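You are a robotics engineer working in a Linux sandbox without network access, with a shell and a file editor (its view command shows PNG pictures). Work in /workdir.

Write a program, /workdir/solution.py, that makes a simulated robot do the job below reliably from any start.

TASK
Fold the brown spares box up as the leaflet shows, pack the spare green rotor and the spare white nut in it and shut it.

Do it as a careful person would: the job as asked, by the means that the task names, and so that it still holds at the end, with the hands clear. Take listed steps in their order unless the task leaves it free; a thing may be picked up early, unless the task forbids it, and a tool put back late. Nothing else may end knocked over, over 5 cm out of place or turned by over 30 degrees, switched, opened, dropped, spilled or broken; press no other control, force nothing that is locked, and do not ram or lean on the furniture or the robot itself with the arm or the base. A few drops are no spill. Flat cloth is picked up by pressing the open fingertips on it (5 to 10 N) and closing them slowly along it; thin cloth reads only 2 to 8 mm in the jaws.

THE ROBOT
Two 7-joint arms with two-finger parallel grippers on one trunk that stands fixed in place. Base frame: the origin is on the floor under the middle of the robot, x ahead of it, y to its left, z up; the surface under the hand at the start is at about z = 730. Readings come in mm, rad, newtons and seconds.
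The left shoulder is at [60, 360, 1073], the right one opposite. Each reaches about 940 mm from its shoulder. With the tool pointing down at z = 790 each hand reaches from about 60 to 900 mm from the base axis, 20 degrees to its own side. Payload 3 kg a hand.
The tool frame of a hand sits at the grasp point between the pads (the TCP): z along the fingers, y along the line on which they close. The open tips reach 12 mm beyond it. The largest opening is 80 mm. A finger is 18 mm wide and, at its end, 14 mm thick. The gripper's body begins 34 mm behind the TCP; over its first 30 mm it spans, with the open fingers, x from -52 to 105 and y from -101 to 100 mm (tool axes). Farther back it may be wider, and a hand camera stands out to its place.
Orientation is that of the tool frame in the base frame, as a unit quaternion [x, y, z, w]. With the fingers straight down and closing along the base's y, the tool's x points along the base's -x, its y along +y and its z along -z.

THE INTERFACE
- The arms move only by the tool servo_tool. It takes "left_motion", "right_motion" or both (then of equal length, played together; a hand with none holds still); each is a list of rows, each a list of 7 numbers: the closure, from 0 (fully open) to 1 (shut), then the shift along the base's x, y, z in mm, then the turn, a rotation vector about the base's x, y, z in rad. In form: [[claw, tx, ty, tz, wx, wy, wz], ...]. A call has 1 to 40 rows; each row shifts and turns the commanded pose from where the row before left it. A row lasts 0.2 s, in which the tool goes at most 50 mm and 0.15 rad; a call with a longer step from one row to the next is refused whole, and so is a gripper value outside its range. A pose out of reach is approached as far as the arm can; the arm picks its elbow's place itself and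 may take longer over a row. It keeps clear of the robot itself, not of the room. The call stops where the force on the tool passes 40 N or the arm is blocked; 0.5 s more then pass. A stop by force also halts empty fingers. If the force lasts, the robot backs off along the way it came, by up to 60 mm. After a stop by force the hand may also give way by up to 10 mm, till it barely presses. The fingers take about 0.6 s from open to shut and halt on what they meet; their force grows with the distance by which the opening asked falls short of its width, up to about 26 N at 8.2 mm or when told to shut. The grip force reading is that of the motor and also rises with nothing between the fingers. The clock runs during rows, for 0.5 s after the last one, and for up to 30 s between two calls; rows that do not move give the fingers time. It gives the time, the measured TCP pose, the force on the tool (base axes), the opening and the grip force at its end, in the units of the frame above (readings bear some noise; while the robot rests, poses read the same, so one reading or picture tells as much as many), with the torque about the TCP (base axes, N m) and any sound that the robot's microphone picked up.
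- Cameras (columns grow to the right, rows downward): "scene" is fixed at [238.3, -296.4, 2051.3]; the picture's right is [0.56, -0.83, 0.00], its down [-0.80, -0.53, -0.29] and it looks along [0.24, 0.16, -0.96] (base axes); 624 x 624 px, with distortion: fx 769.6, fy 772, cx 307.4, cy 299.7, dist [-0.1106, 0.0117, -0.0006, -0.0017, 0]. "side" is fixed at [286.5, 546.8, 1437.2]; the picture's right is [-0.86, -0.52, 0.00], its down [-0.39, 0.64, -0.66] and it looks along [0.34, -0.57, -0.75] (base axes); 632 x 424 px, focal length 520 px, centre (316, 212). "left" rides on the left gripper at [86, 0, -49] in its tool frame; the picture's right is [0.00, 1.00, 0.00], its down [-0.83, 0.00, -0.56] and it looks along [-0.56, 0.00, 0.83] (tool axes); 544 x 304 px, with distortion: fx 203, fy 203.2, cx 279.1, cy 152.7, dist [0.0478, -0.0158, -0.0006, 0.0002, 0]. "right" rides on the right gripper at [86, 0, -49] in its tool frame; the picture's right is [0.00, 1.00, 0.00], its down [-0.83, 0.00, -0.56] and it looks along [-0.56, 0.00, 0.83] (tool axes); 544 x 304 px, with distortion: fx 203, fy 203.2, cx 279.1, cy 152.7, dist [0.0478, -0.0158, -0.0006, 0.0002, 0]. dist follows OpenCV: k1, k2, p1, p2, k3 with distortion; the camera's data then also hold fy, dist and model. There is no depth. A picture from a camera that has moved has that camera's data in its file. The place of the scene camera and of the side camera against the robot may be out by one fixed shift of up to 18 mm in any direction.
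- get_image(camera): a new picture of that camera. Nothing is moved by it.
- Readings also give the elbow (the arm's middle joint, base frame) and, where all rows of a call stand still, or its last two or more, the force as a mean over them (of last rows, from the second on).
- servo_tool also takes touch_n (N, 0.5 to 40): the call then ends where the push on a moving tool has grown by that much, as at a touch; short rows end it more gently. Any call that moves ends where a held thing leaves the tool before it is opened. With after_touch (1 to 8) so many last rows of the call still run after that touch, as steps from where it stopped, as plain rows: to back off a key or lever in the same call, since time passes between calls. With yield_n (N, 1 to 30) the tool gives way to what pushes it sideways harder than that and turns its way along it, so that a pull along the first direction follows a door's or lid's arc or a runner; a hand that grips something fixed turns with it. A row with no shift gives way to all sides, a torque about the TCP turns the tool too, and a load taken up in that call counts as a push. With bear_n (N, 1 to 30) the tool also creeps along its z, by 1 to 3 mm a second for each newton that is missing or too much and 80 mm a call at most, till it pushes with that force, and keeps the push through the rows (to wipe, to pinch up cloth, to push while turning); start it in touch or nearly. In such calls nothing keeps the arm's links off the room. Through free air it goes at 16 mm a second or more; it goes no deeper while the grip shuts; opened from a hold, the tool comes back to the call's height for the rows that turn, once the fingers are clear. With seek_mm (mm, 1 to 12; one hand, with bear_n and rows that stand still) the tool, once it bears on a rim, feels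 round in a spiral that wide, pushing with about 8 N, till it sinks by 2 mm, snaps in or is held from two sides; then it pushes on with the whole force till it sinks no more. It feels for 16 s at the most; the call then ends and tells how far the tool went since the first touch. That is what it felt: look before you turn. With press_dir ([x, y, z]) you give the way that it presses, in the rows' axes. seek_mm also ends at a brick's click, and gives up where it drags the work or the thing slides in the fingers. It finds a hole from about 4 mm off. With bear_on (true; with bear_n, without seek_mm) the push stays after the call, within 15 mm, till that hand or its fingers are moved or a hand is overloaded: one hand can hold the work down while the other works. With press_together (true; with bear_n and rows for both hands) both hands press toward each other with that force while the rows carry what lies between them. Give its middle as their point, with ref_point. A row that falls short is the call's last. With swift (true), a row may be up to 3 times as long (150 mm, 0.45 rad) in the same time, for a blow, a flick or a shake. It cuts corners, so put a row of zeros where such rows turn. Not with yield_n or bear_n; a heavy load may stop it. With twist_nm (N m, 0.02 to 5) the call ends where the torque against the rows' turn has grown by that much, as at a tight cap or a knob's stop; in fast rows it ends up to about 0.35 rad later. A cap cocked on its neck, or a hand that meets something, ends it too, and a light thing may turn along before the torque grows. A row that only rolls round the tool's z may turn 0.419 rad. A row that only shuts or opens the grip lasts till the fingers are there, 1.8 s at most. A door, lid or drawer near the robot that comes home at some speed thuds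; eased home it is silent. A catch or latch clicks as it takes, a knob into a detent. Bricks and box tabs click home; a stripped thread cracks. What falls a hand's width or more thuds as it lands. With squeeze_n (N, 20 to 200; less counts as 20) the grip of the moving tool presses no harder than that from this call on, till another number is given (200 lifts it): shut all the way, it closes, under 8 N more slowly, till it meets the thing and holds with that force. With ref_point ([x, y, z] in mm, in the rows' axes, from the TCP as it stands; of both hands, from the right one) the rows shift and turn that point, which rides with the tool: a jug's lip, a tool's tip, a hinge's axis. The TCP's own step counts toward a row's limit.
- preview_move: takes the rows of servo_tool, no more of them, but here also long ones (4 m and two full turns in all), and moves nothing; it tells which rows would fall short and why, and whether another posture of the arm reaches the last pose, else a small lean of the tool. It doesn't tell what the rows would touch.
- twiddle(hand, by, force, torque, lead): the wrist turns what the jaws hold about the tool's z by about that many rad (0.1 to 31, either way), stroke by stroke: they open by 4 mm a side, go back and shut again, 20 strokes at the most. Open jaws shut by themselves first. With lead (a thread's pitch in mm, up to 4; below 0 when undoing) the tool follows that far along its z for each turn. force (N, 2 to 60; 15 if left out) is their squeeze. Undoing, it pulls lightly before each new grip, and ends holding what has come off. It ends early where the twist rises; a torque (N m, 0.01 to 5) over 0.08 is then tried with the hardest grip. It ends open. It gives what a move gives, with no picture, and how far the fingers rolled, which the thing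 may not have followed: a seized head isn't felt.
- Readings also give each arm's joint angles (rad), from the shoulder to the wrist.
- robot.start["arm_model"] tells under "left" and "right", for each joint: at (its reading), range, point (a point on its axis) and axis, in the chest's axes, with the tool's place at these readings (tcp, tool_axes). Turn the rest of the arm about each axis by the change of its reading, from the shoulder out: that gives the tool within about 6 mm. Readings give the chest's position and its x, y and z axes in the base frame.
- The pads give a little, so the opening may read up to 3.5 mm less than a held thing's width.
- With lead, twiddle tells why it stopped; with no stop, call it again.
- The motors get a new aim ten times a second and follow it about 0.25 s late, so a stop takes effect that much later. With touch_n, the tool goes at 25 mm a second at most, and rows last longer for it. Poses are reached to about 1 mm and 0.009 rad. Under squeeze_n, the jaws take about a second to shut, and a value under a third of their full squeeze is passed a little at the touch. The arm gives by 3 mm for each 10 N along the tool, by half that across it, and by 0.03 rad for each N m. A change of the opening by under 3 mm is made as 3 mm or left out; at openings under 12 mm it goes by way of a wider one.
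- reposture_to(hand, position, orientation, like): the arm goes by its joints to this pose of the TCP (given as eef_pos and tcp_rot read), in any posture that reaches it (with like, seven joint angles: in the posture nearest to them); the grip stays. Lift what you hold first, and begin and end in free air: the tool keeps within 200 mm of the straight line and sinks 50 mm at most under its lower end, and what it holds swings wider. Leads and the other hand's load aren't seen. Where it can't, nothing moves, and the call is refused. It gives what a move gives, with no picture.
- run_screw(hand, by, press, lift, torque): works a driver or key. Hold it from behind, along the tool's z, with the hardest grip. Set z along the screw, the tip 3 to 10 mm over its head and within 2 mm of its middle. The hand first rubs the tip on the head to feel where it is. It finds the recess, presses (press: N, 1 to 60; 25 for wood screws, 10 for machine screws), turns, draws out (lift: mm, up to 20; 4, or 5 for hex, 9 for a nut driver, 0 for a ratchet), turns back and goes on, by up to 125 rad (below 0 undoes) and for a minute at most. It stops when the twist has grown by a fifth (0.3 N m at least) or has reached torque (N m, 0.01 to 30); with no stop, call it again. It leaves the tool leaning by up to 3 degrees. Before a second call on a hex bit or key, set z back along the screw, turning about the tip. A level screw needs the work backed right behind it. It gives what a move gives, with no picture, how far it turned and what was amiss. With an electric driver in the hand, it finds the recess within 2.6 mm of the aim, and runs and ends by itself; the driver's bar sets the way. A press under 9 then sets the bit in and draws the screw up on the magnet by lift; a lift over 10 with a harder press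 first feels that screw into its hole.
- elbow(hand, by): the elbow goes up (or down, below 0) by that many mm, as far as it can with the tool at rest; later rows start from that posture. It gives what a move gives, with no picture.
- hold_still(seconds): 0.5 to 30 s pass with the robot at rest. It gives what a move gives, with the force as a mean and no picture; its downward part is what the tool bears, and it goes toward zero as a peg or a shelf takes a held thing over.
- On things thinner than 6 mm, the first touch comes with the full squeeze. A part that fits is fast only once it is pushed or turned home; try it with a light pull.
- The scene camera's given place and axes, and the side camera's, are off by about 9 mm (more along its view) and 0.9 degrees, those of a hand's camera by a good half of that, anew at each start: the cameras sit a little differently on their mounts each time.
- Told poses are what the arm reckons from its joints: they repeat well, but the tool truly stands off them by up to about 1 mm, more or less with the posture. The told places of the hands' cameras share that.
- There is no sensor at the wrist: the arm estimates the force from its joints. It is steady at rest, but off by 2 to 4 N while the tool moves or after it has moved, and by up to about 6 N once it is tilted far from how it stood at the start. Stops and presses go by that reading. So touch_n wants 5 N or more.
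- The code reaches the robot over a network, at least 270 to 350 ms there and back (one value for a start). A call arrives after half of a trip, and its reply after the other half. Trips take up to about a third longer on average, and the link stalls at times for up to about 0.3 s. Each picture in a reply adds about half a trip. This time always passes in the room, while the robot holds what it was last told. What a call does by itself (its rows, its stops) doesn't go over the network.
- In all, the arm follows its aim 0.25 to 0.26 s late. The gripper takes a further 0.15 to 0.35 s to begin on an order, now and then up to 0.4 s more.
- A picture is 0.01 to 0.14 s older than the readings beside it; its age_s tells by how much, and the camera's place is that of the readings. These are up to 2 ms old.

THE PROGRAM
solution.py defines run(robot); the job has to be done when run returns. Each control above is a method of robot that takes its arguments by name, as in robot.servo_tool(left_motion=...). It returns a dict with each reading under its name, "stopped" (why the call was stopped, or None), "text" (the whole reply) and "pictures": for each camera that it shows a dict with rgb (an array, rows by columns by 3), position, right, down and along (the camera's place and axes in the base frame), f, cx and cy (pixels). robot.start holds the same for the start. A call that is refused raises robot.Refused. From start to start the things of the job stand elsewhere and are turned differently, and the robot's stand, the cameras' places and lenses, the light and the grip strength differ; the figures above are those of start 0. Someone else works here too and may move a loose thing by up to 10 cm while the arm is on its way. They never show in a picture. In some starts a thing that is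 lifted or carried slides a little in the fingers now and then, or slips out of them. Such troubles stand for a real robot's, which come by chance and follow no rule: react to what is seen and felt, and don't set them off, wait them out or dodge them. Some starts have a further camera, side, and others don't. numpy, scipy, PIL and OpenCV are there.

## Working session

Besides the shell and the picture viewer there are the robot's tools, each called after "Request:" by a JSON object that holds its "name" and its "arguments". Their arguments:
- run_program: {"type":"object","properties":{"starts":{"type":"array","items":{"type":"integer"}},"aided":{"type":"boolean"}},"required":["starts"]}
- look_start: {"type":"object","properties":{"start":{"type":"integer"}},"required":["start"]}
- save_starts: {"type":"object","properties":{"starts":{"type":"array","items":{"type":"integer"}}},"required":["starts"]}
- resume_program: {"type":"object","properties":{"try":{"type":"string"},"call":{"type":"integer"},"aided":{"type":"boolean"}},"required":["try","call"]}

Start 0 reads:
t: 0.0
left_eef_pos: [617.0, -10.6, 981.5]
left_tcp_rot: [0.0, 1.0, 0.001, -0.001]
left_force: [0.0, 0.0, 0.0]
left_ft_torque: [0.0, 0.0, 0.0]
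left_gripper_width: 80.0
left_finger_force: 0.1
left_joint angles: [0.489, 0.454, 0.113, 1.676, -0.059, 1.018, 0.621]
left_elbow: [243.0, 252.1, 1320.9]
right_eef_pos: [444.8, -470.2, 1051.1]
right_tcp_rot: [-0.001, 1.0, 0.0, 0.0]
right_force: [0.0, 0.0, 0.0]
right_ft_torque: [0.0, 0.0, 0.0]
right_gripper_width: 80.0
right_finger_force: 0.0
right_joint angles: [-0.284, -0.428, 0.005, 2.566, 0.003, 1.005, -0.283]
right_elbow: [7.1, -343.9, 1395.1]
chest position: [-0.1, -0.0, 1073.0]
chest axes: [[1.0, 0.0004, 0.0], [-0.0004, 1.0, 0.0], [0.0, 0.0, 1.0]]
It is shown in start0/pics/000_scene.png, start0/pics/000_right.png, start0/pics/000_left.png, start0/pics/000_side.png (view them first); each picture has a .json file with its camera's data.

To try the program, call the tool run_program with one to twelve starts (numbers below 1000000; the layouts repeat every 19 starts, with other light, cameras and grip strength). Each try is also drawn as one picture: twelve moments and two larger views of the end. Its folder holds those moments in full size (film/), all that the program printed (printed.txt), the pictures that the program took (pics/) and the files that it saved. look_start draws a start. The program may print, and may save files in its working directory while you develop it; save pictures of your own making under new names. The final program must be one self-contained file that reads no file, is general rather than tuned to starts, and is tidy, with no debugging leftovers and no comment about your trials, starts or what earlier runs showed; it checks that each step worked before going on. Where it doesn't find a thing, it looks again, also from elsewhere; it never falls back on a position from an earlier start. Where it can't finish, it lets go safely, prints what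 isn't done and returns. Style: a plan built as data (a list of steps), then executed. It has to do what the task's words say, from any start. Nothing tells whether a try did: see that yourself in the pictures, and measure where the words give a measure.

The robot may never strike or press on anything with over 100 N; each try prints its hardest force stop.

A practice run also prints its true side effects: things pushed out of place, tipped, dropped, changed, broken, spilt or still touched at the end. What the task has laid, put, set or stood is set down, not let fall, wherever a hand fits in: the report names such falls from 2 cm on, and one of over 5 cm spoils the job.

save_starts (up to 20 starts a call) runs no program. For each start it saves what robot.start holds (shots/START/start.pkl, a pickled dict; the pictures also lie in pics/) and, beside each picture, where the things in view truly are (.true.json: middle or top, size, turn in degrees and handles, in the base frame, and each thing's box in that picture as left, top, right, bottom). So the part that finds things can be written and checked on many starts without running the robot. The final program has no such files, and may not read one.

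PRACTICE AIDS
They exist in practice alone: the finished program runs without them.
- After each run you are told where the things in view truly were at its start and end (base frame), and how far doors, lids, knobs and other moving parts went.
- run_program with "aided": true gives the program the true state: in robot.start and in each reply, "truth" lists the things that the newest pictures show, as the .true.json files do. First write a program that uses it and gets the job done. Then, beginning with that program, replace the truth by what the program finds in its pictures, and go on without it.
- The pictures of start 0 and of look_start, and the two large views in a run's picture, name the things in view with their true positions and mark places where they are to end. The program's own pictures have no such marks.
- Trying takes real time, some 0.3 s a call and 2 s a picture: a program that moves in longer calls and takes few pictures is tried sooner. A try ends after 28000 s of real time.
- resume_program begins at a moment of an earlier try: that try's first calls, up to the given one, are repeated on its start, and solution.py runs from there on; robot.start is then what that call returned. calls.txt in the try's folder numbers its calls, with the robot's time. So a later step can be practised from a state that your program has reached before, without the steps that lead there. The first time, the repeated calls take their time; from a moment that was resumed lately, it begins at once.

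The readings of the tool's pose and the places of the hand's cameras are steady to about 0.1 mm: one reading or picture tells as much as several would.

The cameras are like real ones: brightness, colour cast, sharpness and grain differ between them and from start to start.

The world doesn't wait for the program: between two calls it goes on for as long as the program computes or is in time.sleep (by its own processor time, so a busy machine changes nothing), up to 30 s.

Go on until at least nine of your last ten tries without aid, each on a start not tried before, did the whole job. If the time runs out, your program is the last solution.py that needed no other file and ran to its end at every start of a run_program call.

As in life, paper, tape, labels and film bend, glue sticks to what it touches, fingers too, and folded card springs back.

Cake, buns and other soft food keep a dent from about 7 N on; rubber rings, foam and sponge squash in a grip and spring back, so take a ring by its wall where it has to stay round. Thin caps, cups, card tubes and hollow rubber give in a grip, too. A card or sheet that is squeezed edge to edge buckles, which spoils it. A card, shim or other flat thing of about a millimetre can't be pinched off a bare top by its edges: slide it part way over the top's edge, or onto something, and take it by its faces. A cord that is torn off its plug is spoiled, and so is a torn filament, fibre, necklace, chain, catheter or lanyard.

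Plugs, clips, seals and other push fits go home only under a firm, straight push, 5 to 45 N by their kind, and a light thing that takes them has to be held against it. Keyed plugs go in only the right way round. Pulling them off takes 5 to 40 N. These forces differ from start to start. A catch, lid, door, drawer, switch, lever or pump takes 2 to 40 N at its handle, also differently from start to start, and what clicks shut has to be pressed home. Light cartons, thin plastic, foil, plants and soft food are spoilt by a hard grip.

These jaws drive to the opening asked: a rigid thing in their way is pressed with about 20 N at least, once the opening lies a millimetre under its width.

```bash
cd /workdir; ls -laR . | head -60; cat start0/pics/*.json | head -150; nproc; free -g; python3 -c "import cv2, scipy, numpy; print(cv2.__version__, scipy.__version__, numpy.__version__)"
```

```text
.:
total 16
drwxr-xr-x  4 agent agent 4096 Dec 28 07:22 .
drwxr-xr-x 22 root  root  4096 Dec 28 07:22 ..
drwxr-xr-x  2 agent agent 4096 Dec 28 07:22 pics
drwxr-xr-x  3 agent agent 4096 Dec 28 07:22 start0

./pics:
total 8
drwxr-xr-x 2 agent agent 4096 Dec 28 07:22 .
drwxr-xr-x 4 agent agent 4096 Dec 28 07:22 ..

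./start0:
total 12
drwxr-xr-x 3 agent agent 4096 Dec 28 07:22 .
drwxr-xr-x 4 agent agent 4096 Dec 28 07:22 ..
drwxr-xr-x 2 agent agent 4096 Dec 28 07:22 pics

./start0/pics:
total 1444
drwxr-xr-x 2 agent agent   4096 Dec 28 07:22 .
drwxr-xr-x 3 agent agent   4096 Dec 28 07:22 ..
-rw-r--r-- 1 agent agent    271 Jan  1  1970 000_left.json
-rw-r--r-- 1 agent agent 199431 Jan  1  1970 000_left.png
-rw-r--r-- 1 agent agent    273 Jan  1  1970 000_right.json
-rw-r--r-- 1 agent agent 240122 Jan  1  1970 000_right.png
-rw-r--r-- 1 agent agent    276 Jan  1  1970 000_scene.json
-rw-r--r-- 1 agent agent 574137 Jan  1  1970 000_scene.png
-rw-r--r-- 1 agent agent    194 Jan  1  1970 000_side.json
-rw-r--r-- 1 agent agent 432529 Jan  1  1970 000_side.png
{"position": [530.6, -11.1, 1030.3], "right": [0.0002, 1.0, 0.0016], "down": [0.8273, -0.001, 0.5617], "along": [0.5617, 0.0012, -0.8273], "f": 203.0, "cx": 279.1, "cy": 152.7, "fy": 203.2, "dist": [0.0478, -0.0158, -0.0006, 0.0002, 0], "model": "radial", "age_s": 0.039}{"position": [358.6, -470.3, 1099.9], "right": [-0.0021, 1.0, 0.0009], "down": [0.8272, 0.0012, 0.5619], "along": [0.5619, 0.0019, -0.8272], "f": 203.0, "cx": 279.1, "cy": 152.7, "fy": 203.2, "dist": [0.0478, -0.0158, -0.0006, 0.0002, 0], "model": "radial", "age_s": 0.048}{"position": [238.3, -296.4, 2051.3], "right": [0.5576, -0.8301, 0.0], "down": [-0.7956, -0.5344, -0.2852], "along": [0.2368, 0.159, -0.9585], "f": 769.6, "cx": 307.4, "cy": 299.7, "fy": 772.0, "dist": [-0.1106, 0.0117, -0.0006, -0.0017, 0], "model": "radial", "age_s": 0.025}{"position": [286.5, 546.8, 1437.2], "right": [-0.856, -0.517, 0.0], "down": [-0.3869, 0.6405, -0.6633], "along": [0.343, -0.5678, -0.7483], "f": 520.2, "cx": 316.0, "cy": 212.0, "age_s": 0.044}2
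               total        used        free      shared  buff/cache   available
Mem:               3           0           3           0           0           3
Swap:              0           0           0
4.12.0 1.16.1 2.3.5
```

View /workdir/start0/pics/000_scene.png

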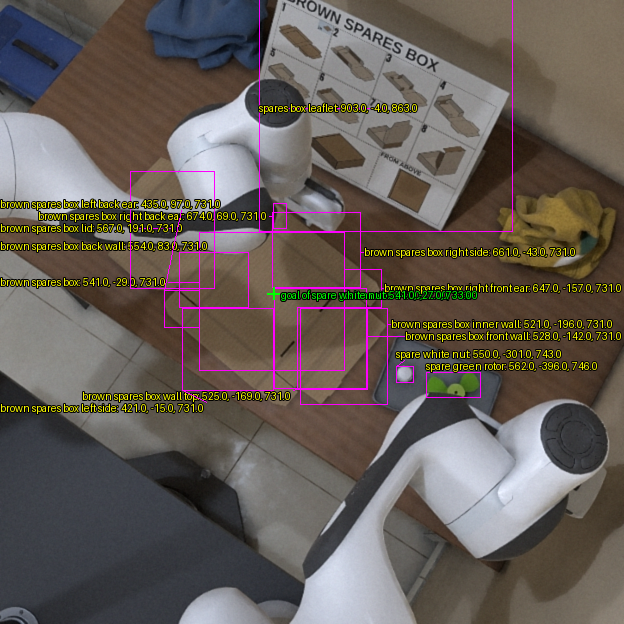

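View /workdir/start0/pics/000_right.png

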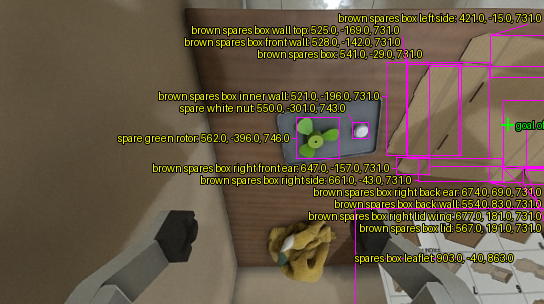

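View /workdir/start0/pics/000_left.png

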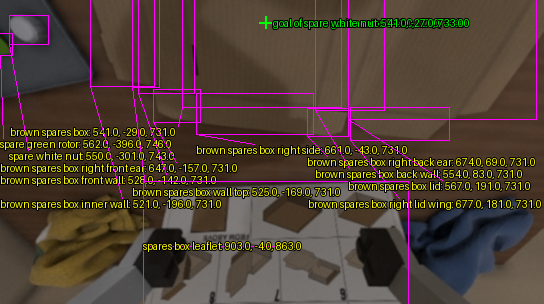

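View /workdir/start0/pics/000_side.png

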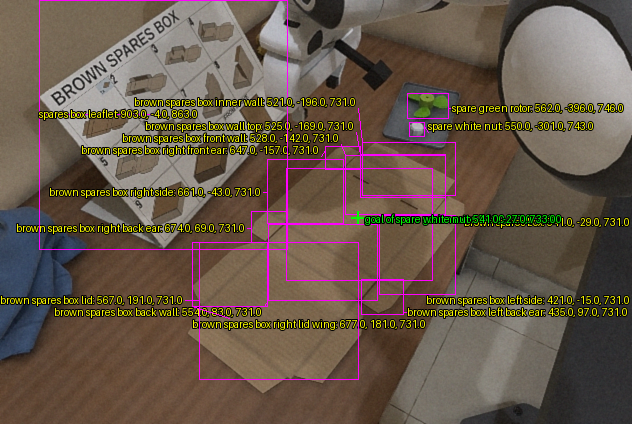

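Request:
{"name": "save_starts", "arguments": {"starts": [0,1,2,3,4,5,6,7,8,9,10,11,12,13,14,15,16,17,18]}}

```text
shots/0: start.pkl, pics/000_scene.true.json, pics/000_right.true.json, pics/000_left.true.json, pics/000_side.true.json
shots/1: start.pkl, pics/000_scene.true.json, pics/000_right.true.json, pics/000_left.true.json, pics/000_side.true.json
shots/2: start.pkl, pics/000_scene.true.json, pics/000_right.true.json, pics/000_left.true.json, pics/000_side.true.json
shots/3: start.pkl, pics/000_scene.true.json, pics/000_right.true.json, pics/000_left.true.json, pics/000_side.true.json
shots/4: start.pkl, pics/000_scene.true.json, pics/000_right.true.json, pics/000_left.true.json, pics/000_side.true.json
shots/5: start.pkl, pics/000_scene.true.json, pics/000_right.true.json, pics/000_left.true.json, pics/000_side.true.json
shots/6: start.pkl, pics/000_scene.true.json, pics/000_right.true.json, pics/000_left.true.json, pics/000_side.true.json
shots/7: start.pkl, pics/000_scene.true.json, pics/000_right.true.json, pics/000_left.true.json, pics/000_side.true.json
shots/8: start.pkl, pics/000_scene.true.json, pics/000_right.true.json, pics/000_left.true.json, pics/000_side.true.json
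shots/9: start.pkl, pics/000_scene.true.json, pics/000_right.true.json, pics/000_left.true.json, pics/000_side.true.json
shots/10: start.pkl, pics/000_scene.true.json, pics/000_right.true.json, pics/000_left.true.json, pics/000_side.true.json
shots/11: start.pkl, pics/000_scene.true.json, pics/000_right.true.json, pics/000_left.true.json, pics/000_side.true.json
shots/12: start.pkl, pics/000_scene.true.json, pics/000_right.true.json, pics/000_left.true.json, pics/000_side.true.json
shots/13: start.pkl, pics/000_scene.true.json, pics/000_right.true.json, pics/000_left.true.json, pics/000_side.true.json
shots/14: start.pkl, pics/000_scene.true.json, pics/000_right.true.json, pics/000_left.true.json, pics/000_side.true.json
shots/15: start.pkl, pics/000_scene.true.json, pics/000_right.true.json, pics/000_left.true.json, pics/000_side.true.json
shots/16: start.pkl, pics/000_scene.true.json, pics/000_right.true.json, pics/000_left.true.json, pics/000_side.true.json
shots/17: start.pkl, pics/000_scene.true.json, pics/000_right.true.json, pics/000_left.true.json, pics/000_side.true.json
shots/18: start.pkl, pics/000_scene.true.json, pics/000_right.true.json, pics/000_left.true.json, pics/000_side.true.json
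```

```bash
cd /workdir; ls shots/0 shots/0/pics; python3 -c "
import json
d=json.load(open('shots/0/pics/000_scene.true.json'))
print(type(d))
for t in (d if isinstance(d,list) else d.get('things',d)): print(t)
"; python3 -c "
import pickle
d=pickle.load(open('shots/0/start.pkl','rb'))
for k,v in d.items():
    if k=='pictures':
        for c,p in v.items(): print(c,{a:(b if a!='rgb' else b.shape) for a,b in p.items()})
    else: print(k,':',v)
"
```

```text
shots/0:
pics
start.pkl

shots/0/pics:
000_left.json
000_left.png
000_left.true.json
000_right.json
000_right.png
000_right.true.json
000_scene.json
000_scene.png
000_scene.true.json
000_side.json
000_side.png
000_side.true.json
<class 'dict'>
{'name': 'brown spares box', 'centre': [541.0, -29.0, 731.0], 'size': [193.0, 178.0, 3.0], 'yaw': -7.0, 'tilt': 0, 'foot_top_z': [730.0, 733.0], 'box': [199, 232, 344, 370]}
{'name': 'spare green rotor', 'centre': [562.0, -396.0, 746.0], 'size': [86.0, 94.0, 24.0], 'yaw': -139.0, 'tilt': 0, 'foot_top_z': [734.0, 758.0], 'box': [426, 372, 480, 397]}
{'name': 'brown spares box inside', 'top': [541.0, -27.0, 733.0], 'size': [166.0, 141.0], 'yaw': -7.0}
{'name': 'spare white nut', 'centre': [550.0, -301.0, 743.0], 'size': [28.0, 28.0, 18.0], 'yaw': -169.0, 'tilt': 0, 'foot_top_z': [734.0, 752.0], 'box': [396, 366, 413, 382]}
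{'name': 'brown spares box right side', 'centre': [661.0, -43.0, 731.0], 'moves': 'turns', 'axis': [-0.12, -0.99, 0.0], 'pivot': [637.0, -40.0, 731.0], 'now': 0.0, 'shut_open': [90.0, 0.0], 'box': [272, 212, 360, 287]}
{'name': 'brown spares box right back ear', 'centre': [674.0, 69.0, 731.0], 'handles': [[672.0, 89.0, 731.0]], 'moves': 'turns', 'axis': [0.99, -0.12, 0.0], 'pivot': [672.0, 42.0, 731.0], 'now': 0.0, 'shut_open': [90.0, 0.0], 'box': [273, 203, 286, 228]}
{'name': 'brown spares box back wall', 'centre': [554.0, 83.0, 731.0], 'moves': 'turns', 'axis': [0.99, -0.12, 0.0], 'pivot': [552.0, 59.0, 731.0], 'now': -0.0, 'shut_open': [90.0, 0.0], 'box': [179, 252, 248, 307]}
{'name': 'brown spares box right front ear', 'centre': [647.0, -157.0, 731.0], 'handles': [[640.0, -180.0, 731.0]], 'moves': 'turns', 'axis': [-0.99, 0.12, 0.0], 'pivot': [651.0, -128.0, 731.0], 'now': -0.0, 'shut_open': [90.0, 0.0], 'box': [344, 269, 381, 307]}
{'name': 'brown spares box front wall', 'centre': [528.0, -142.0, 731.0], 'moves': 'turns', 'axis': [-0.99, 0.12, 0.0], 'pivot': [531.0, -118.0, 731.0], 'now': -0.0, 'shut_open': [90.0, 0.0], 'box': [274, 288, 366, 388]}
{'name': 'brown spares box wall top', 'centre': [525.0, -169.0, 731.0], 'moves': 'turns', 'axis': [-0.99, 0.12, 0.0], 'pivot': [525.0, -165.0, 731.0], 'now': -0.0, 'shut_open': [90.0, 0.0], 'box': [297, 307, 367, 389]}
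{'name': 'brown spares box left side', 'centre': [421.0, -15.0, 731.0], 'moves': 'turns', 'axis': [0.12, 0.99, 0.0], 'pivot': [445.0, -18.0, 731.0], 'now': 0.0, 'shut_open': [90.0, 0.0], 'box': [182, 308, 273, 390]}
{'name': 'brown spares box right lid wing', 'centre': [677.0, 181.0, 731.0], 'handles': [[692.0, 190.0, 731.0]], 'moves': 'turns', 'axis': [-0.12, -0.99, 0.0], 'pivot': [658.0, 180.0, 731.0], 'now': 0.0, 'shut_open': [90.0, 0.0]}
{'name': 'spares box leaflet', 'centre': [903.0, -4.0, 863.0], 'size': [420.0, 193.0, 265.0], 'yaw': -87.0, 'tilt': 0, 'foot_top_z': [730.0, 995.0], 'box': [259, -18, 512, 231]}
{'name': 'brown spares box lid', 'centre': [567.0, 191.0, 731.0], 'moves': 'turns', 'axis': [0.99, -0.12, 0.0], 'pivot': [557.0, 107.0, 731.0], 'now': 0.0, 'shut_open': [90.0, 0.0], 'box': [130, 171, 214, 288]}
{'name': 'brown spares box inner wall', 'centre': [521.0, -196.0, 731.0], 'handles': [[520.0, -211.0, 731.0]], 'moves': 'turns', 'axis': [-0.99, 0.12, 0.0], 'pivot': [524.0, -172.0, 731.0], 'now': 0.0, 'shut_open': [90.0, 0.0], 'box': [300, 308, 387, 404]}
{'name': 'brown spares box left back ear', 'centre': [435.0, 97.0, 731.0], 'handles': [[447.0, 116.0, 731.0]], 'moves': 'turns', 'axis': [0.99, -0.12, 0.0], 'pivot': [431.0, 70.0, 731.0], 'now': 0.0, 'shut_open': [90.0, 0.0], 'box': [164, 290, 199, 327]}
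stopped : None
text : t: 0.0
left_eef_pos: [617.0, -10.6, 981.5]
left_tcp_rot: [0.0, 1.0, 0.001, -0.001]
left_force: [0.0, 0.0, 0.0]
left_ft_torque: [0.0, 0.0, 0.0]
left_gripper_width: 80.0
left_finger_force: 0.1
left_joint angles: [0.489, 0.454, 0.113, 1.676, -0.059, 1.018, 0.621]
left_elbow: [243.0, 252.1, 1320.9]
right_eef_pos: [444.8, -470.2, 1051.1]
right_tcp_rot: [-0.001, 1.0, 0.0, 0.0]
right_force: [0.0, 0.0, 0.0]
right_ft_torque: [0.0, 0.0, 0.0]
right_gripper_width: 80.0
right_finger_force: 0.0
right_joint angles: [-0.284, -0.428, 0.005, 2.566, 0.003, 1.005, -0.283]
right_elbow: [7.1, -343.9, 1395.1]
chest position: [-0.1, -0.0, 1073.0]
chest axes: [[1.0, 0.0004, 0.0], [-0.0004, 1.0, 0.0], [0.0, 0.0, 1.0]]
t : 0.0
left_eef_pos : [617.0, -10.6, 981.5]
left_tcp_rot : [0.0, 1.0, 0.001, -0.001]
left_force : [0.0, 0.0, 0.0]
left_ft_torque : [0.0, 0.0, 0.0]
left_gripper_width : 80.0
left_finger_force : 0.1
left_joint angles : [0.489, 0.454, 0.113, 1.676, -0.059, 1.018, 0.621]
left_elbow : [243.0, 252.1, 1320.9]
right_eef_pos : [444.8, -470.2, 1051.1]
right_tcp_rot : [-0.001, 1.0, 0.0, 0.0]
right_force : [0.0, 0.0, 0.0]
right_ft_torque : [0.0, 0.0, 0.0]
right_gripper_width : 80.0
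right_finger_force : 0.0
right_joint angles : [-0.284, -0.428, 0.005, 2.566, 0.003, 1.005, -0.283]
right_elbow : [7.1, -343.9, 1395.1]
chest position : [-0.1, -0.0, 1073.0]
chest axes : [[1.0, 0.0004, 0.0], [-0.0004, 1.0, 0.0], [0.0, 0.0, 1.0]]
scene {'position': array([ 238.3, -296.4, 2051.3]), 'right': array([ 0.5576, -0.8301,  0.    ]), 'down': array([-0.7956, -0.5344, -0.2852]), 'along': array([ 0.2368,  0.159 , -0.9585]), 'f': 769.6, 'cx': 307.4, 'cy': 299.7, 'fy': 772.0, 'dist': array([-0.1106,  0.0117, -0.0006, -0.0017,  0.    ]), 'model': 'radial', 'age_s': 0.025, 'rgb': (624, 624, 3)}
right {'position': array([ 358.6, -470.3, 1099.9]), 'right': array([-2.1e-03,  1.0e+00,  9.0e-04]), 'down': array([0.8272, 0.0012, 0.5619]), 'along': array([ 0.5619,  0.0019, -0.8272]), 'f': 203.0, 'cx': 279.1, 'cy': 152.7, 'fy': 203.2, 'dist': array([ 0.0478, -0.0158, -0.0006,  0.0002,  0.    ]), 'model': 'radial', 'age_s': 0.048, 'rgb': (304, 544, 3)}
left {'position': array([ 530.6,  -11.1, 1030.3]), 'right': array([2.0e-04, 1.0e+00, 1.6e-03]), 'down': array([ 0.8273, -0.001 ,  0.5617]), 'along': array([ 0.5617,  0.0012, -0.8273]), 'f': 203.0, 'cx': 279.1, 'cy': 152.7, 'fy': 203.2, 'dist': array([ 0.0478, -0.0158, -0.0006,  0.0002,  0.    ]), 'model': 'radial', 'age_s': 0.039, 'rgb': (304, 544, 3)}
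side {'position': array([ 286.5,  546.8, 1437.2]), 'right': array([-0.856, -0.517,  0.   ]), 'down': array([-0.3869,  0.6405, -0.6633]), 'along': array([ 0.343 , -0.5678, -0.7483]), 'f': 520.2, 'cx': 316.0, 'cy': 212.0, 'age_s': 0.044, 'rgb': (424, 632, 3)}
arm_model : {'left': {'at': [0.48956, 0.45344, 0.11397, 1.67604, -0.05847, 1.01735, 0.62169], 'range': [[-2.86234, 2.86234], [-1.72788, 1.72788], [-2.86234, 2.86234], [0.10472, 3.03687], [-2.86234, 2.86234], [-0.57596, 3.12414], [-3.64774, 2.07694]], 'point': [[60.0, 360.0, 0.0], [60.0, 360.0, 0.0], [182.2, 294.9, 284.1], [242.8, 252.0, 248.1], [545.9, 40.2, 115.7], [545.9, 40.2, 115.7], [617.2, -11.0, 8.5]], 'axis': [[0.0, 0.0, -1.0], [0.4702, 0.8826, 0.0], [-0.3867, 0.206, -0.8989], [0.5573, 0.8288, -0.0498], [-0.6901, 0.4957, 0.5273], [0.5833, 0.8122, -0.0001], [0.0016, -0.001, 1.0]], 'slides': [False, False, False, False, False, False, False], 'tcp': [617.0, -10.9, -91.5], 'tool_axes': [[-1.0, 0.0012, 0.0016], [0.0012, 1.0, 0.001], [-0.0016, 0.001, -1.0]]}, 'right': {'at': [-0.28484, -0.42743, 0.00506, 2.56528, 0.00297, 1.00479, -0.28292], 'range': [[-2.86234, 2.86234], [-1.72788, 1.72788], [-2.86234, 2.86234], [0.10472, 3.03687], [-2.86234, 2.86234], [-0.57596, 3.12414], [-3.64774, 2.07694]], 'point': [[60.0, -360.0, 0.0], [60.0, -360.0, 0.0], [-65.7, -323.2, 287.6], [6.5, -343.9, 321.8], [360.2, -446.0, 185.1], [360.2, -446.0, 185.1], [444.7, -470.4, 78.0]], 'axis': [[0.0, 0.0, 1.0], [0.281, 0.9597, 0.0], [-0.3978, 0.1165, 0.9101], [0.2766, 0.961, -0.0021], [0.8103, -0.2344, -0.5371], [0.2781, 0.9605, 0.0005], [-0.0008, 0.0007, -1.0]], 'slides': [False, False, False, False, False, False, False], 'tcp': [444.6, -470.3, -22.0], 'tool_axes': [[-1.0, -0.0011, 0.0008], [-0.0011, 1.0, 0.0007], [-0.0008, 0.0007, -1.0]]}}
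```

```bash
cd /workdir; mkdir -p my; python3 -c "
from PIL import Image, ImageDraw
import glob
for part,(a,b) in enumerate([(0,6),(6,12),(12,19)]):
    n=b-a
    W=Image.new('RGB',(624*3,624*((n+2)//3)))
    for i in range(a,b):
        im=Image.open(f'shots/{i}/pics/000_scene.png').convert('RGB')
        ImageDraw.Draw(im).text((5,5),str(i),fill='red')
        W.paste(im,(((i-a)%3)*624,((i-a)//3)*624))
    W.save(f'my/scenes{part}.png')
"
```

```text
(no output)
```

View /workdir/my/scenes0.png

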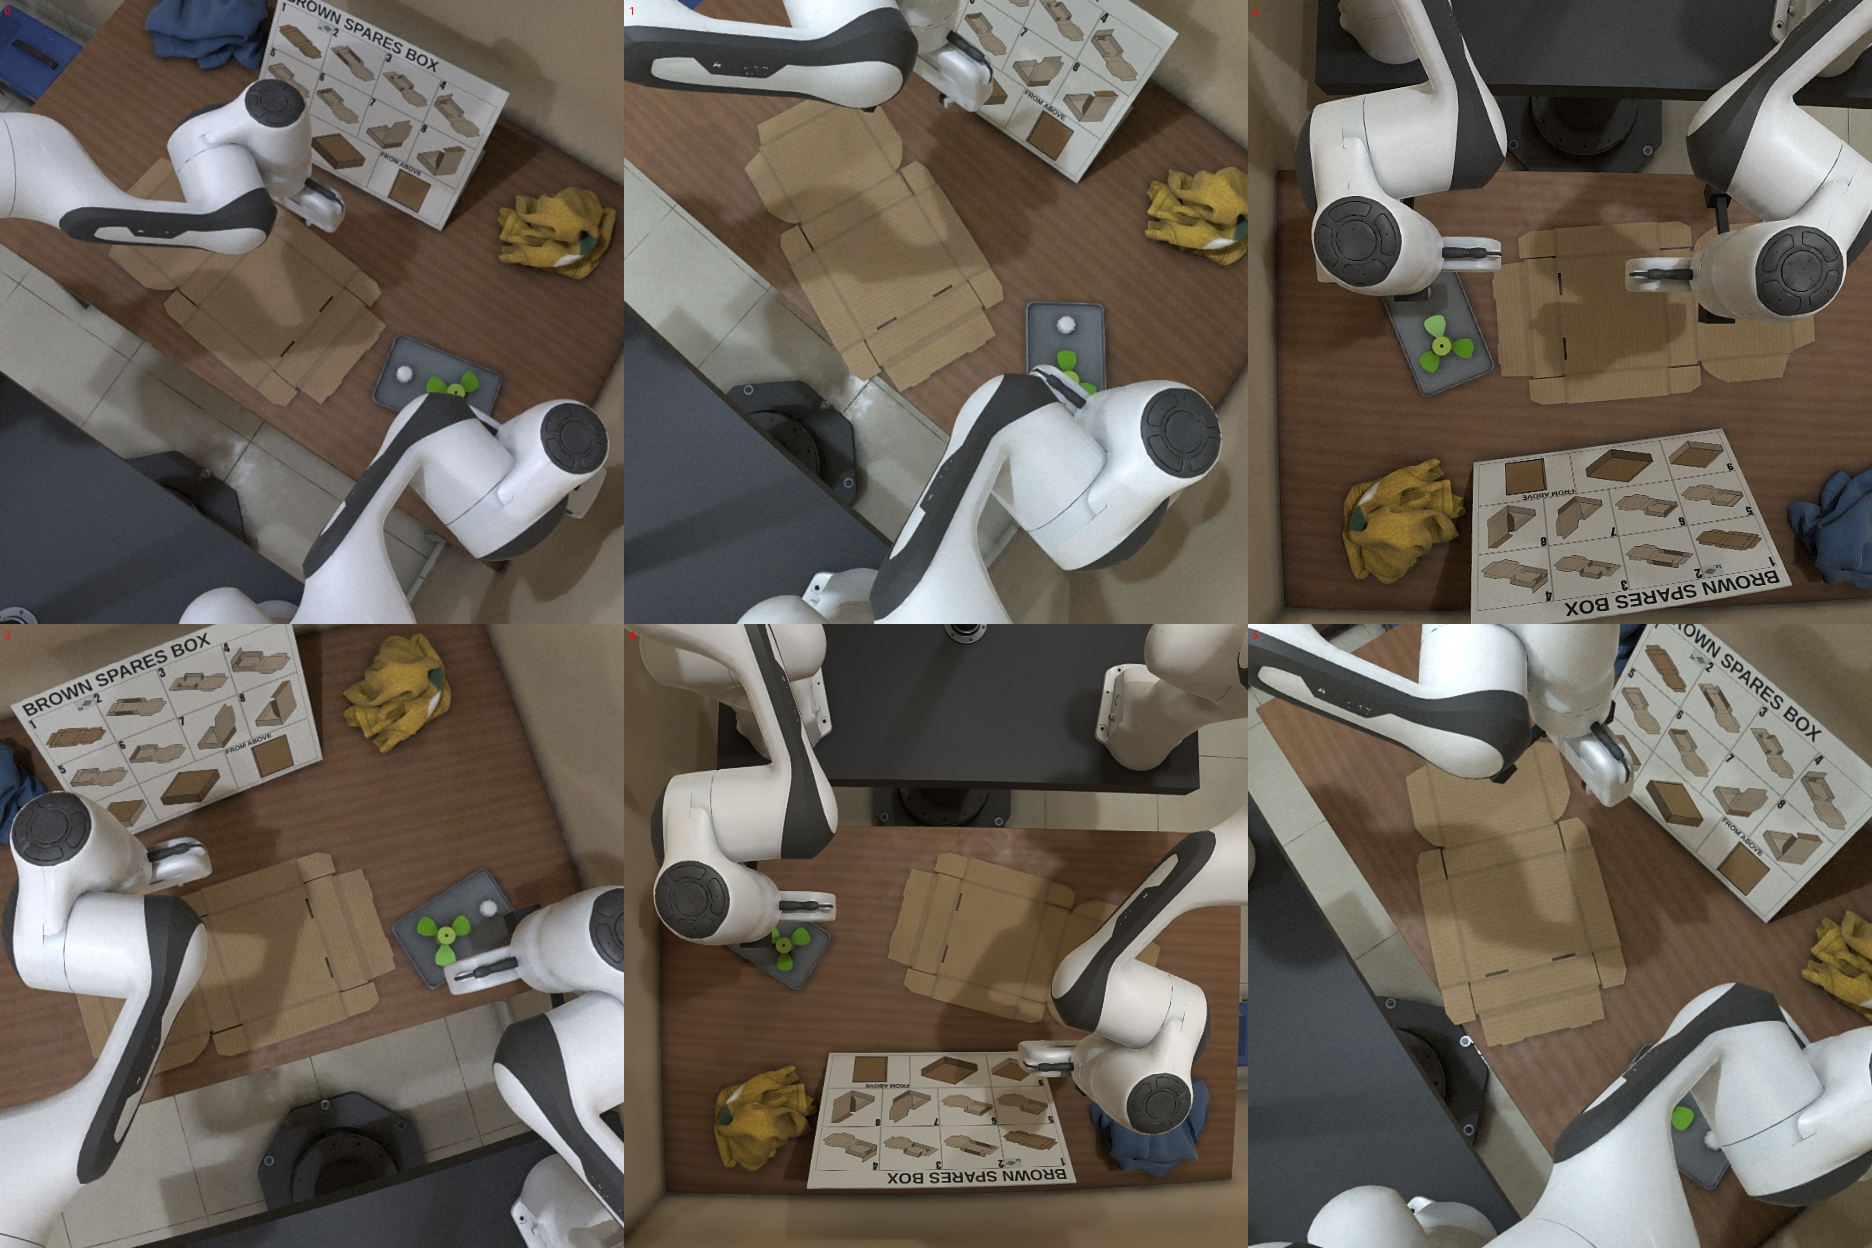

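View /workdir/my/scenes1.png

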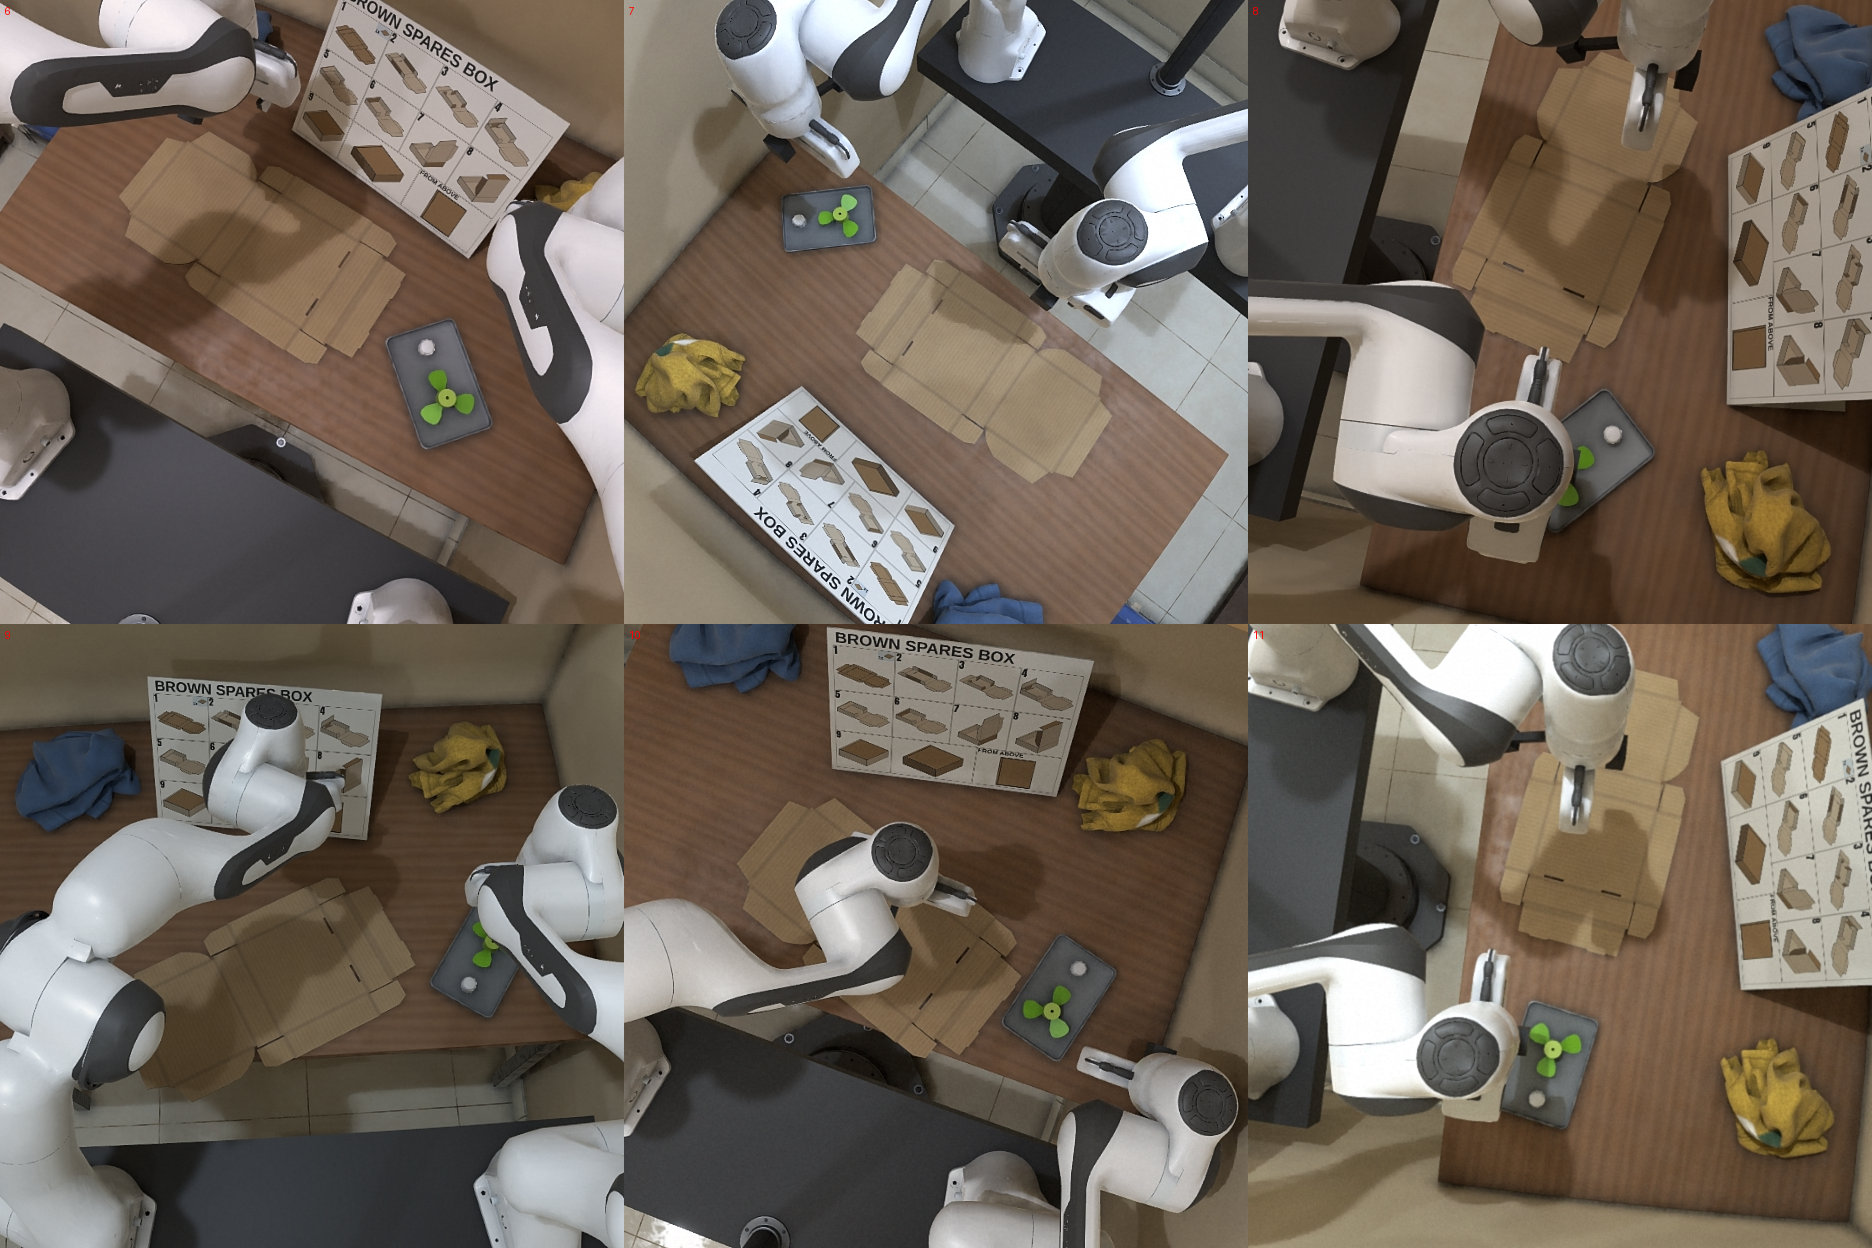

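View /workdir/my/scenes2.png

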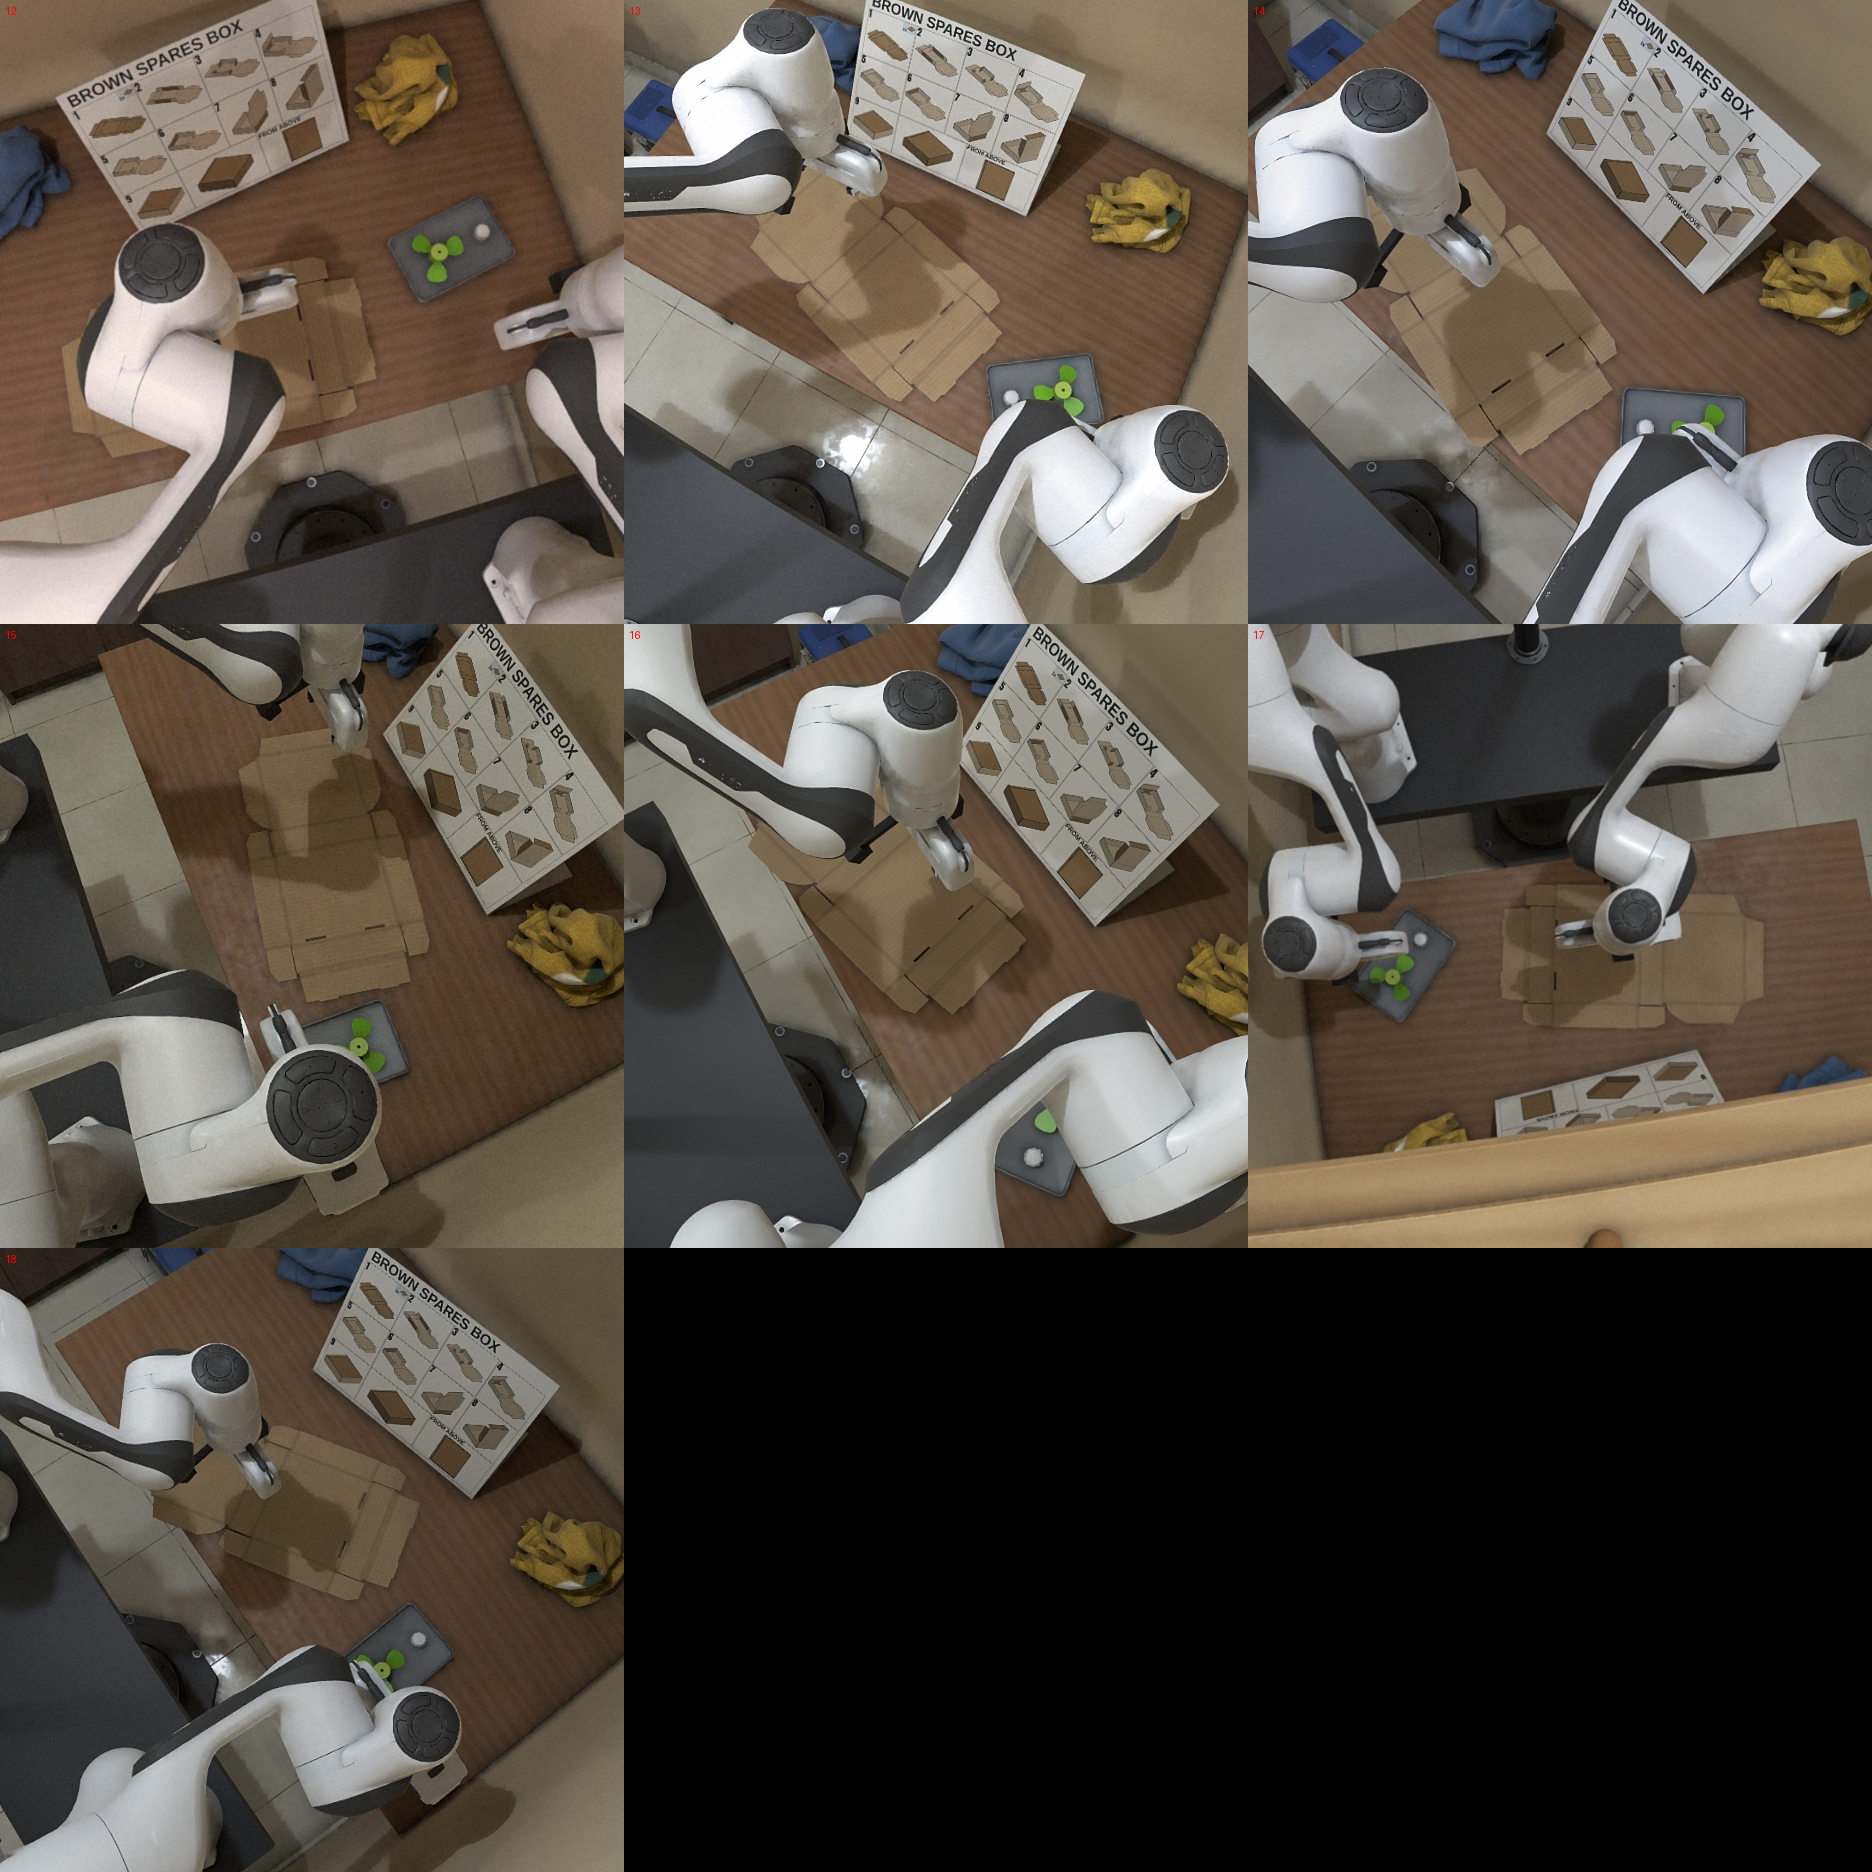

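```bash
cd /workdir; cat > my/tab.py <<'E'
import json,glob,pickle,numpy as np
for i in range(19):
    T={}
    for f in glob.glob(f'shots/{i}/pics/*.true.json'):
        d=json.load(open(f))
        if i==0 and 'scene' in f: print([k for k in d], {k:v for k,v in d.items() if k!='things'})
        for t in d['things']: T[t['name']]=t
    s=pickle.load(open(f'shots/{i}/start.pkl','rb'))
    b=T['brown spares box']
    print(i,b['centre'],b['size'],b['yaw'],'| rotor',T.get('spare green rotor',{}).get('centre'),T.get('spare green rotor',{}).get('size'),T.get('spare green rotor',{}).get('yaw'),'nut',T.get('spare white nut',{}).get('centre'),T.get('spare white nut',{}).get('size'),'leaf',T['spares box leaflet']['centre'],T['spares box leaflet']['yaw'], list(s['pictures']), s['left_eef_pos'], s['right_eef_pos'], s['chest position'])
    if i in (7,6):
        a=np.radians(b['yaw']);R=np.array([[np.cos(a),np.sin(a),0],[-np.sin(a),np.cos(a),0],[0,0,1]])
        for n,t in T.items():
            if 'pivot' in t:
                f=lambda p:np.round(R@(np.array(p)-b['centre']),1)
                print('   ',n,f(t['centre']),'piv',f(t['pivot']),'ax',np.round(R@np.array(t['axis']),2),[f(h) for h in t.get('handles',[])],t['now'],t['shut_open'])
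            else: print('   ',t)
E
python3 my/tab.py
```

```text
['time_s', 'things'] {'time_s': 0.0}
0 [541.0, -29.0, 731.0] [193.0, 178.0, 3.0] -7.0 | rotor [562.0, -396.0, 746.0] [86.0, 94.0, 24.0] -139.0 nut [550.0, -301.0, 743.0] [28.0, 28.0, 18.0] leaf [903.0, -4.0, 863.0] -87.0 ['scene', 'right', 'left', 'side'] [617.0, -10.6, 981.5] [444.8, -470.2, 1051.1] [-0.1, -0.0, 1073.0]
1 [505.0, -36.0, 731.0] [193.0, 178.0, 3.0] -20.0 | rotor [533.0, -379.0, 746.0] [86.0, 94.0, 24.0] 158.0 nut [612.0, -324.0, 743.0] [28.0, 28.0, 18.0] leaf [915.0, 24.0, 863.0] -88.0 ['scene', 'right', 'left', 'side'] [663.9, 33.4, 1029.0] [454.3, -405.1, 969.0] [-0.0, 0.1, 1072.8]Traceback (most recent call last):
  File "/workdir/my/tab.py", line 10, in <module>
    print(i,b['centre'],b['size'],b['yaw'],'| rotor',T.get('spare green rotor',{}).get('centre'),T.get('spare green rotor',{}).get('size'),T.get('spare green rotor',{}).get('yaw'),'nut',T.get('spare white nut',{}).get('centre'),T.get('spare white nut',{}).get('size'),'leaf',T['spares box leaflet']['centre'],T['spares box leaflet']['yaw'], list(s['pictures']), s['left_eef_pos'], s['right_eef_pos'], s['chest position'])
                                                                                                                                                                                                                                                                                   ~^^^^^^^^^^^^^^^^^^^^^^
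KeyError: 'spares box leaflet'
```

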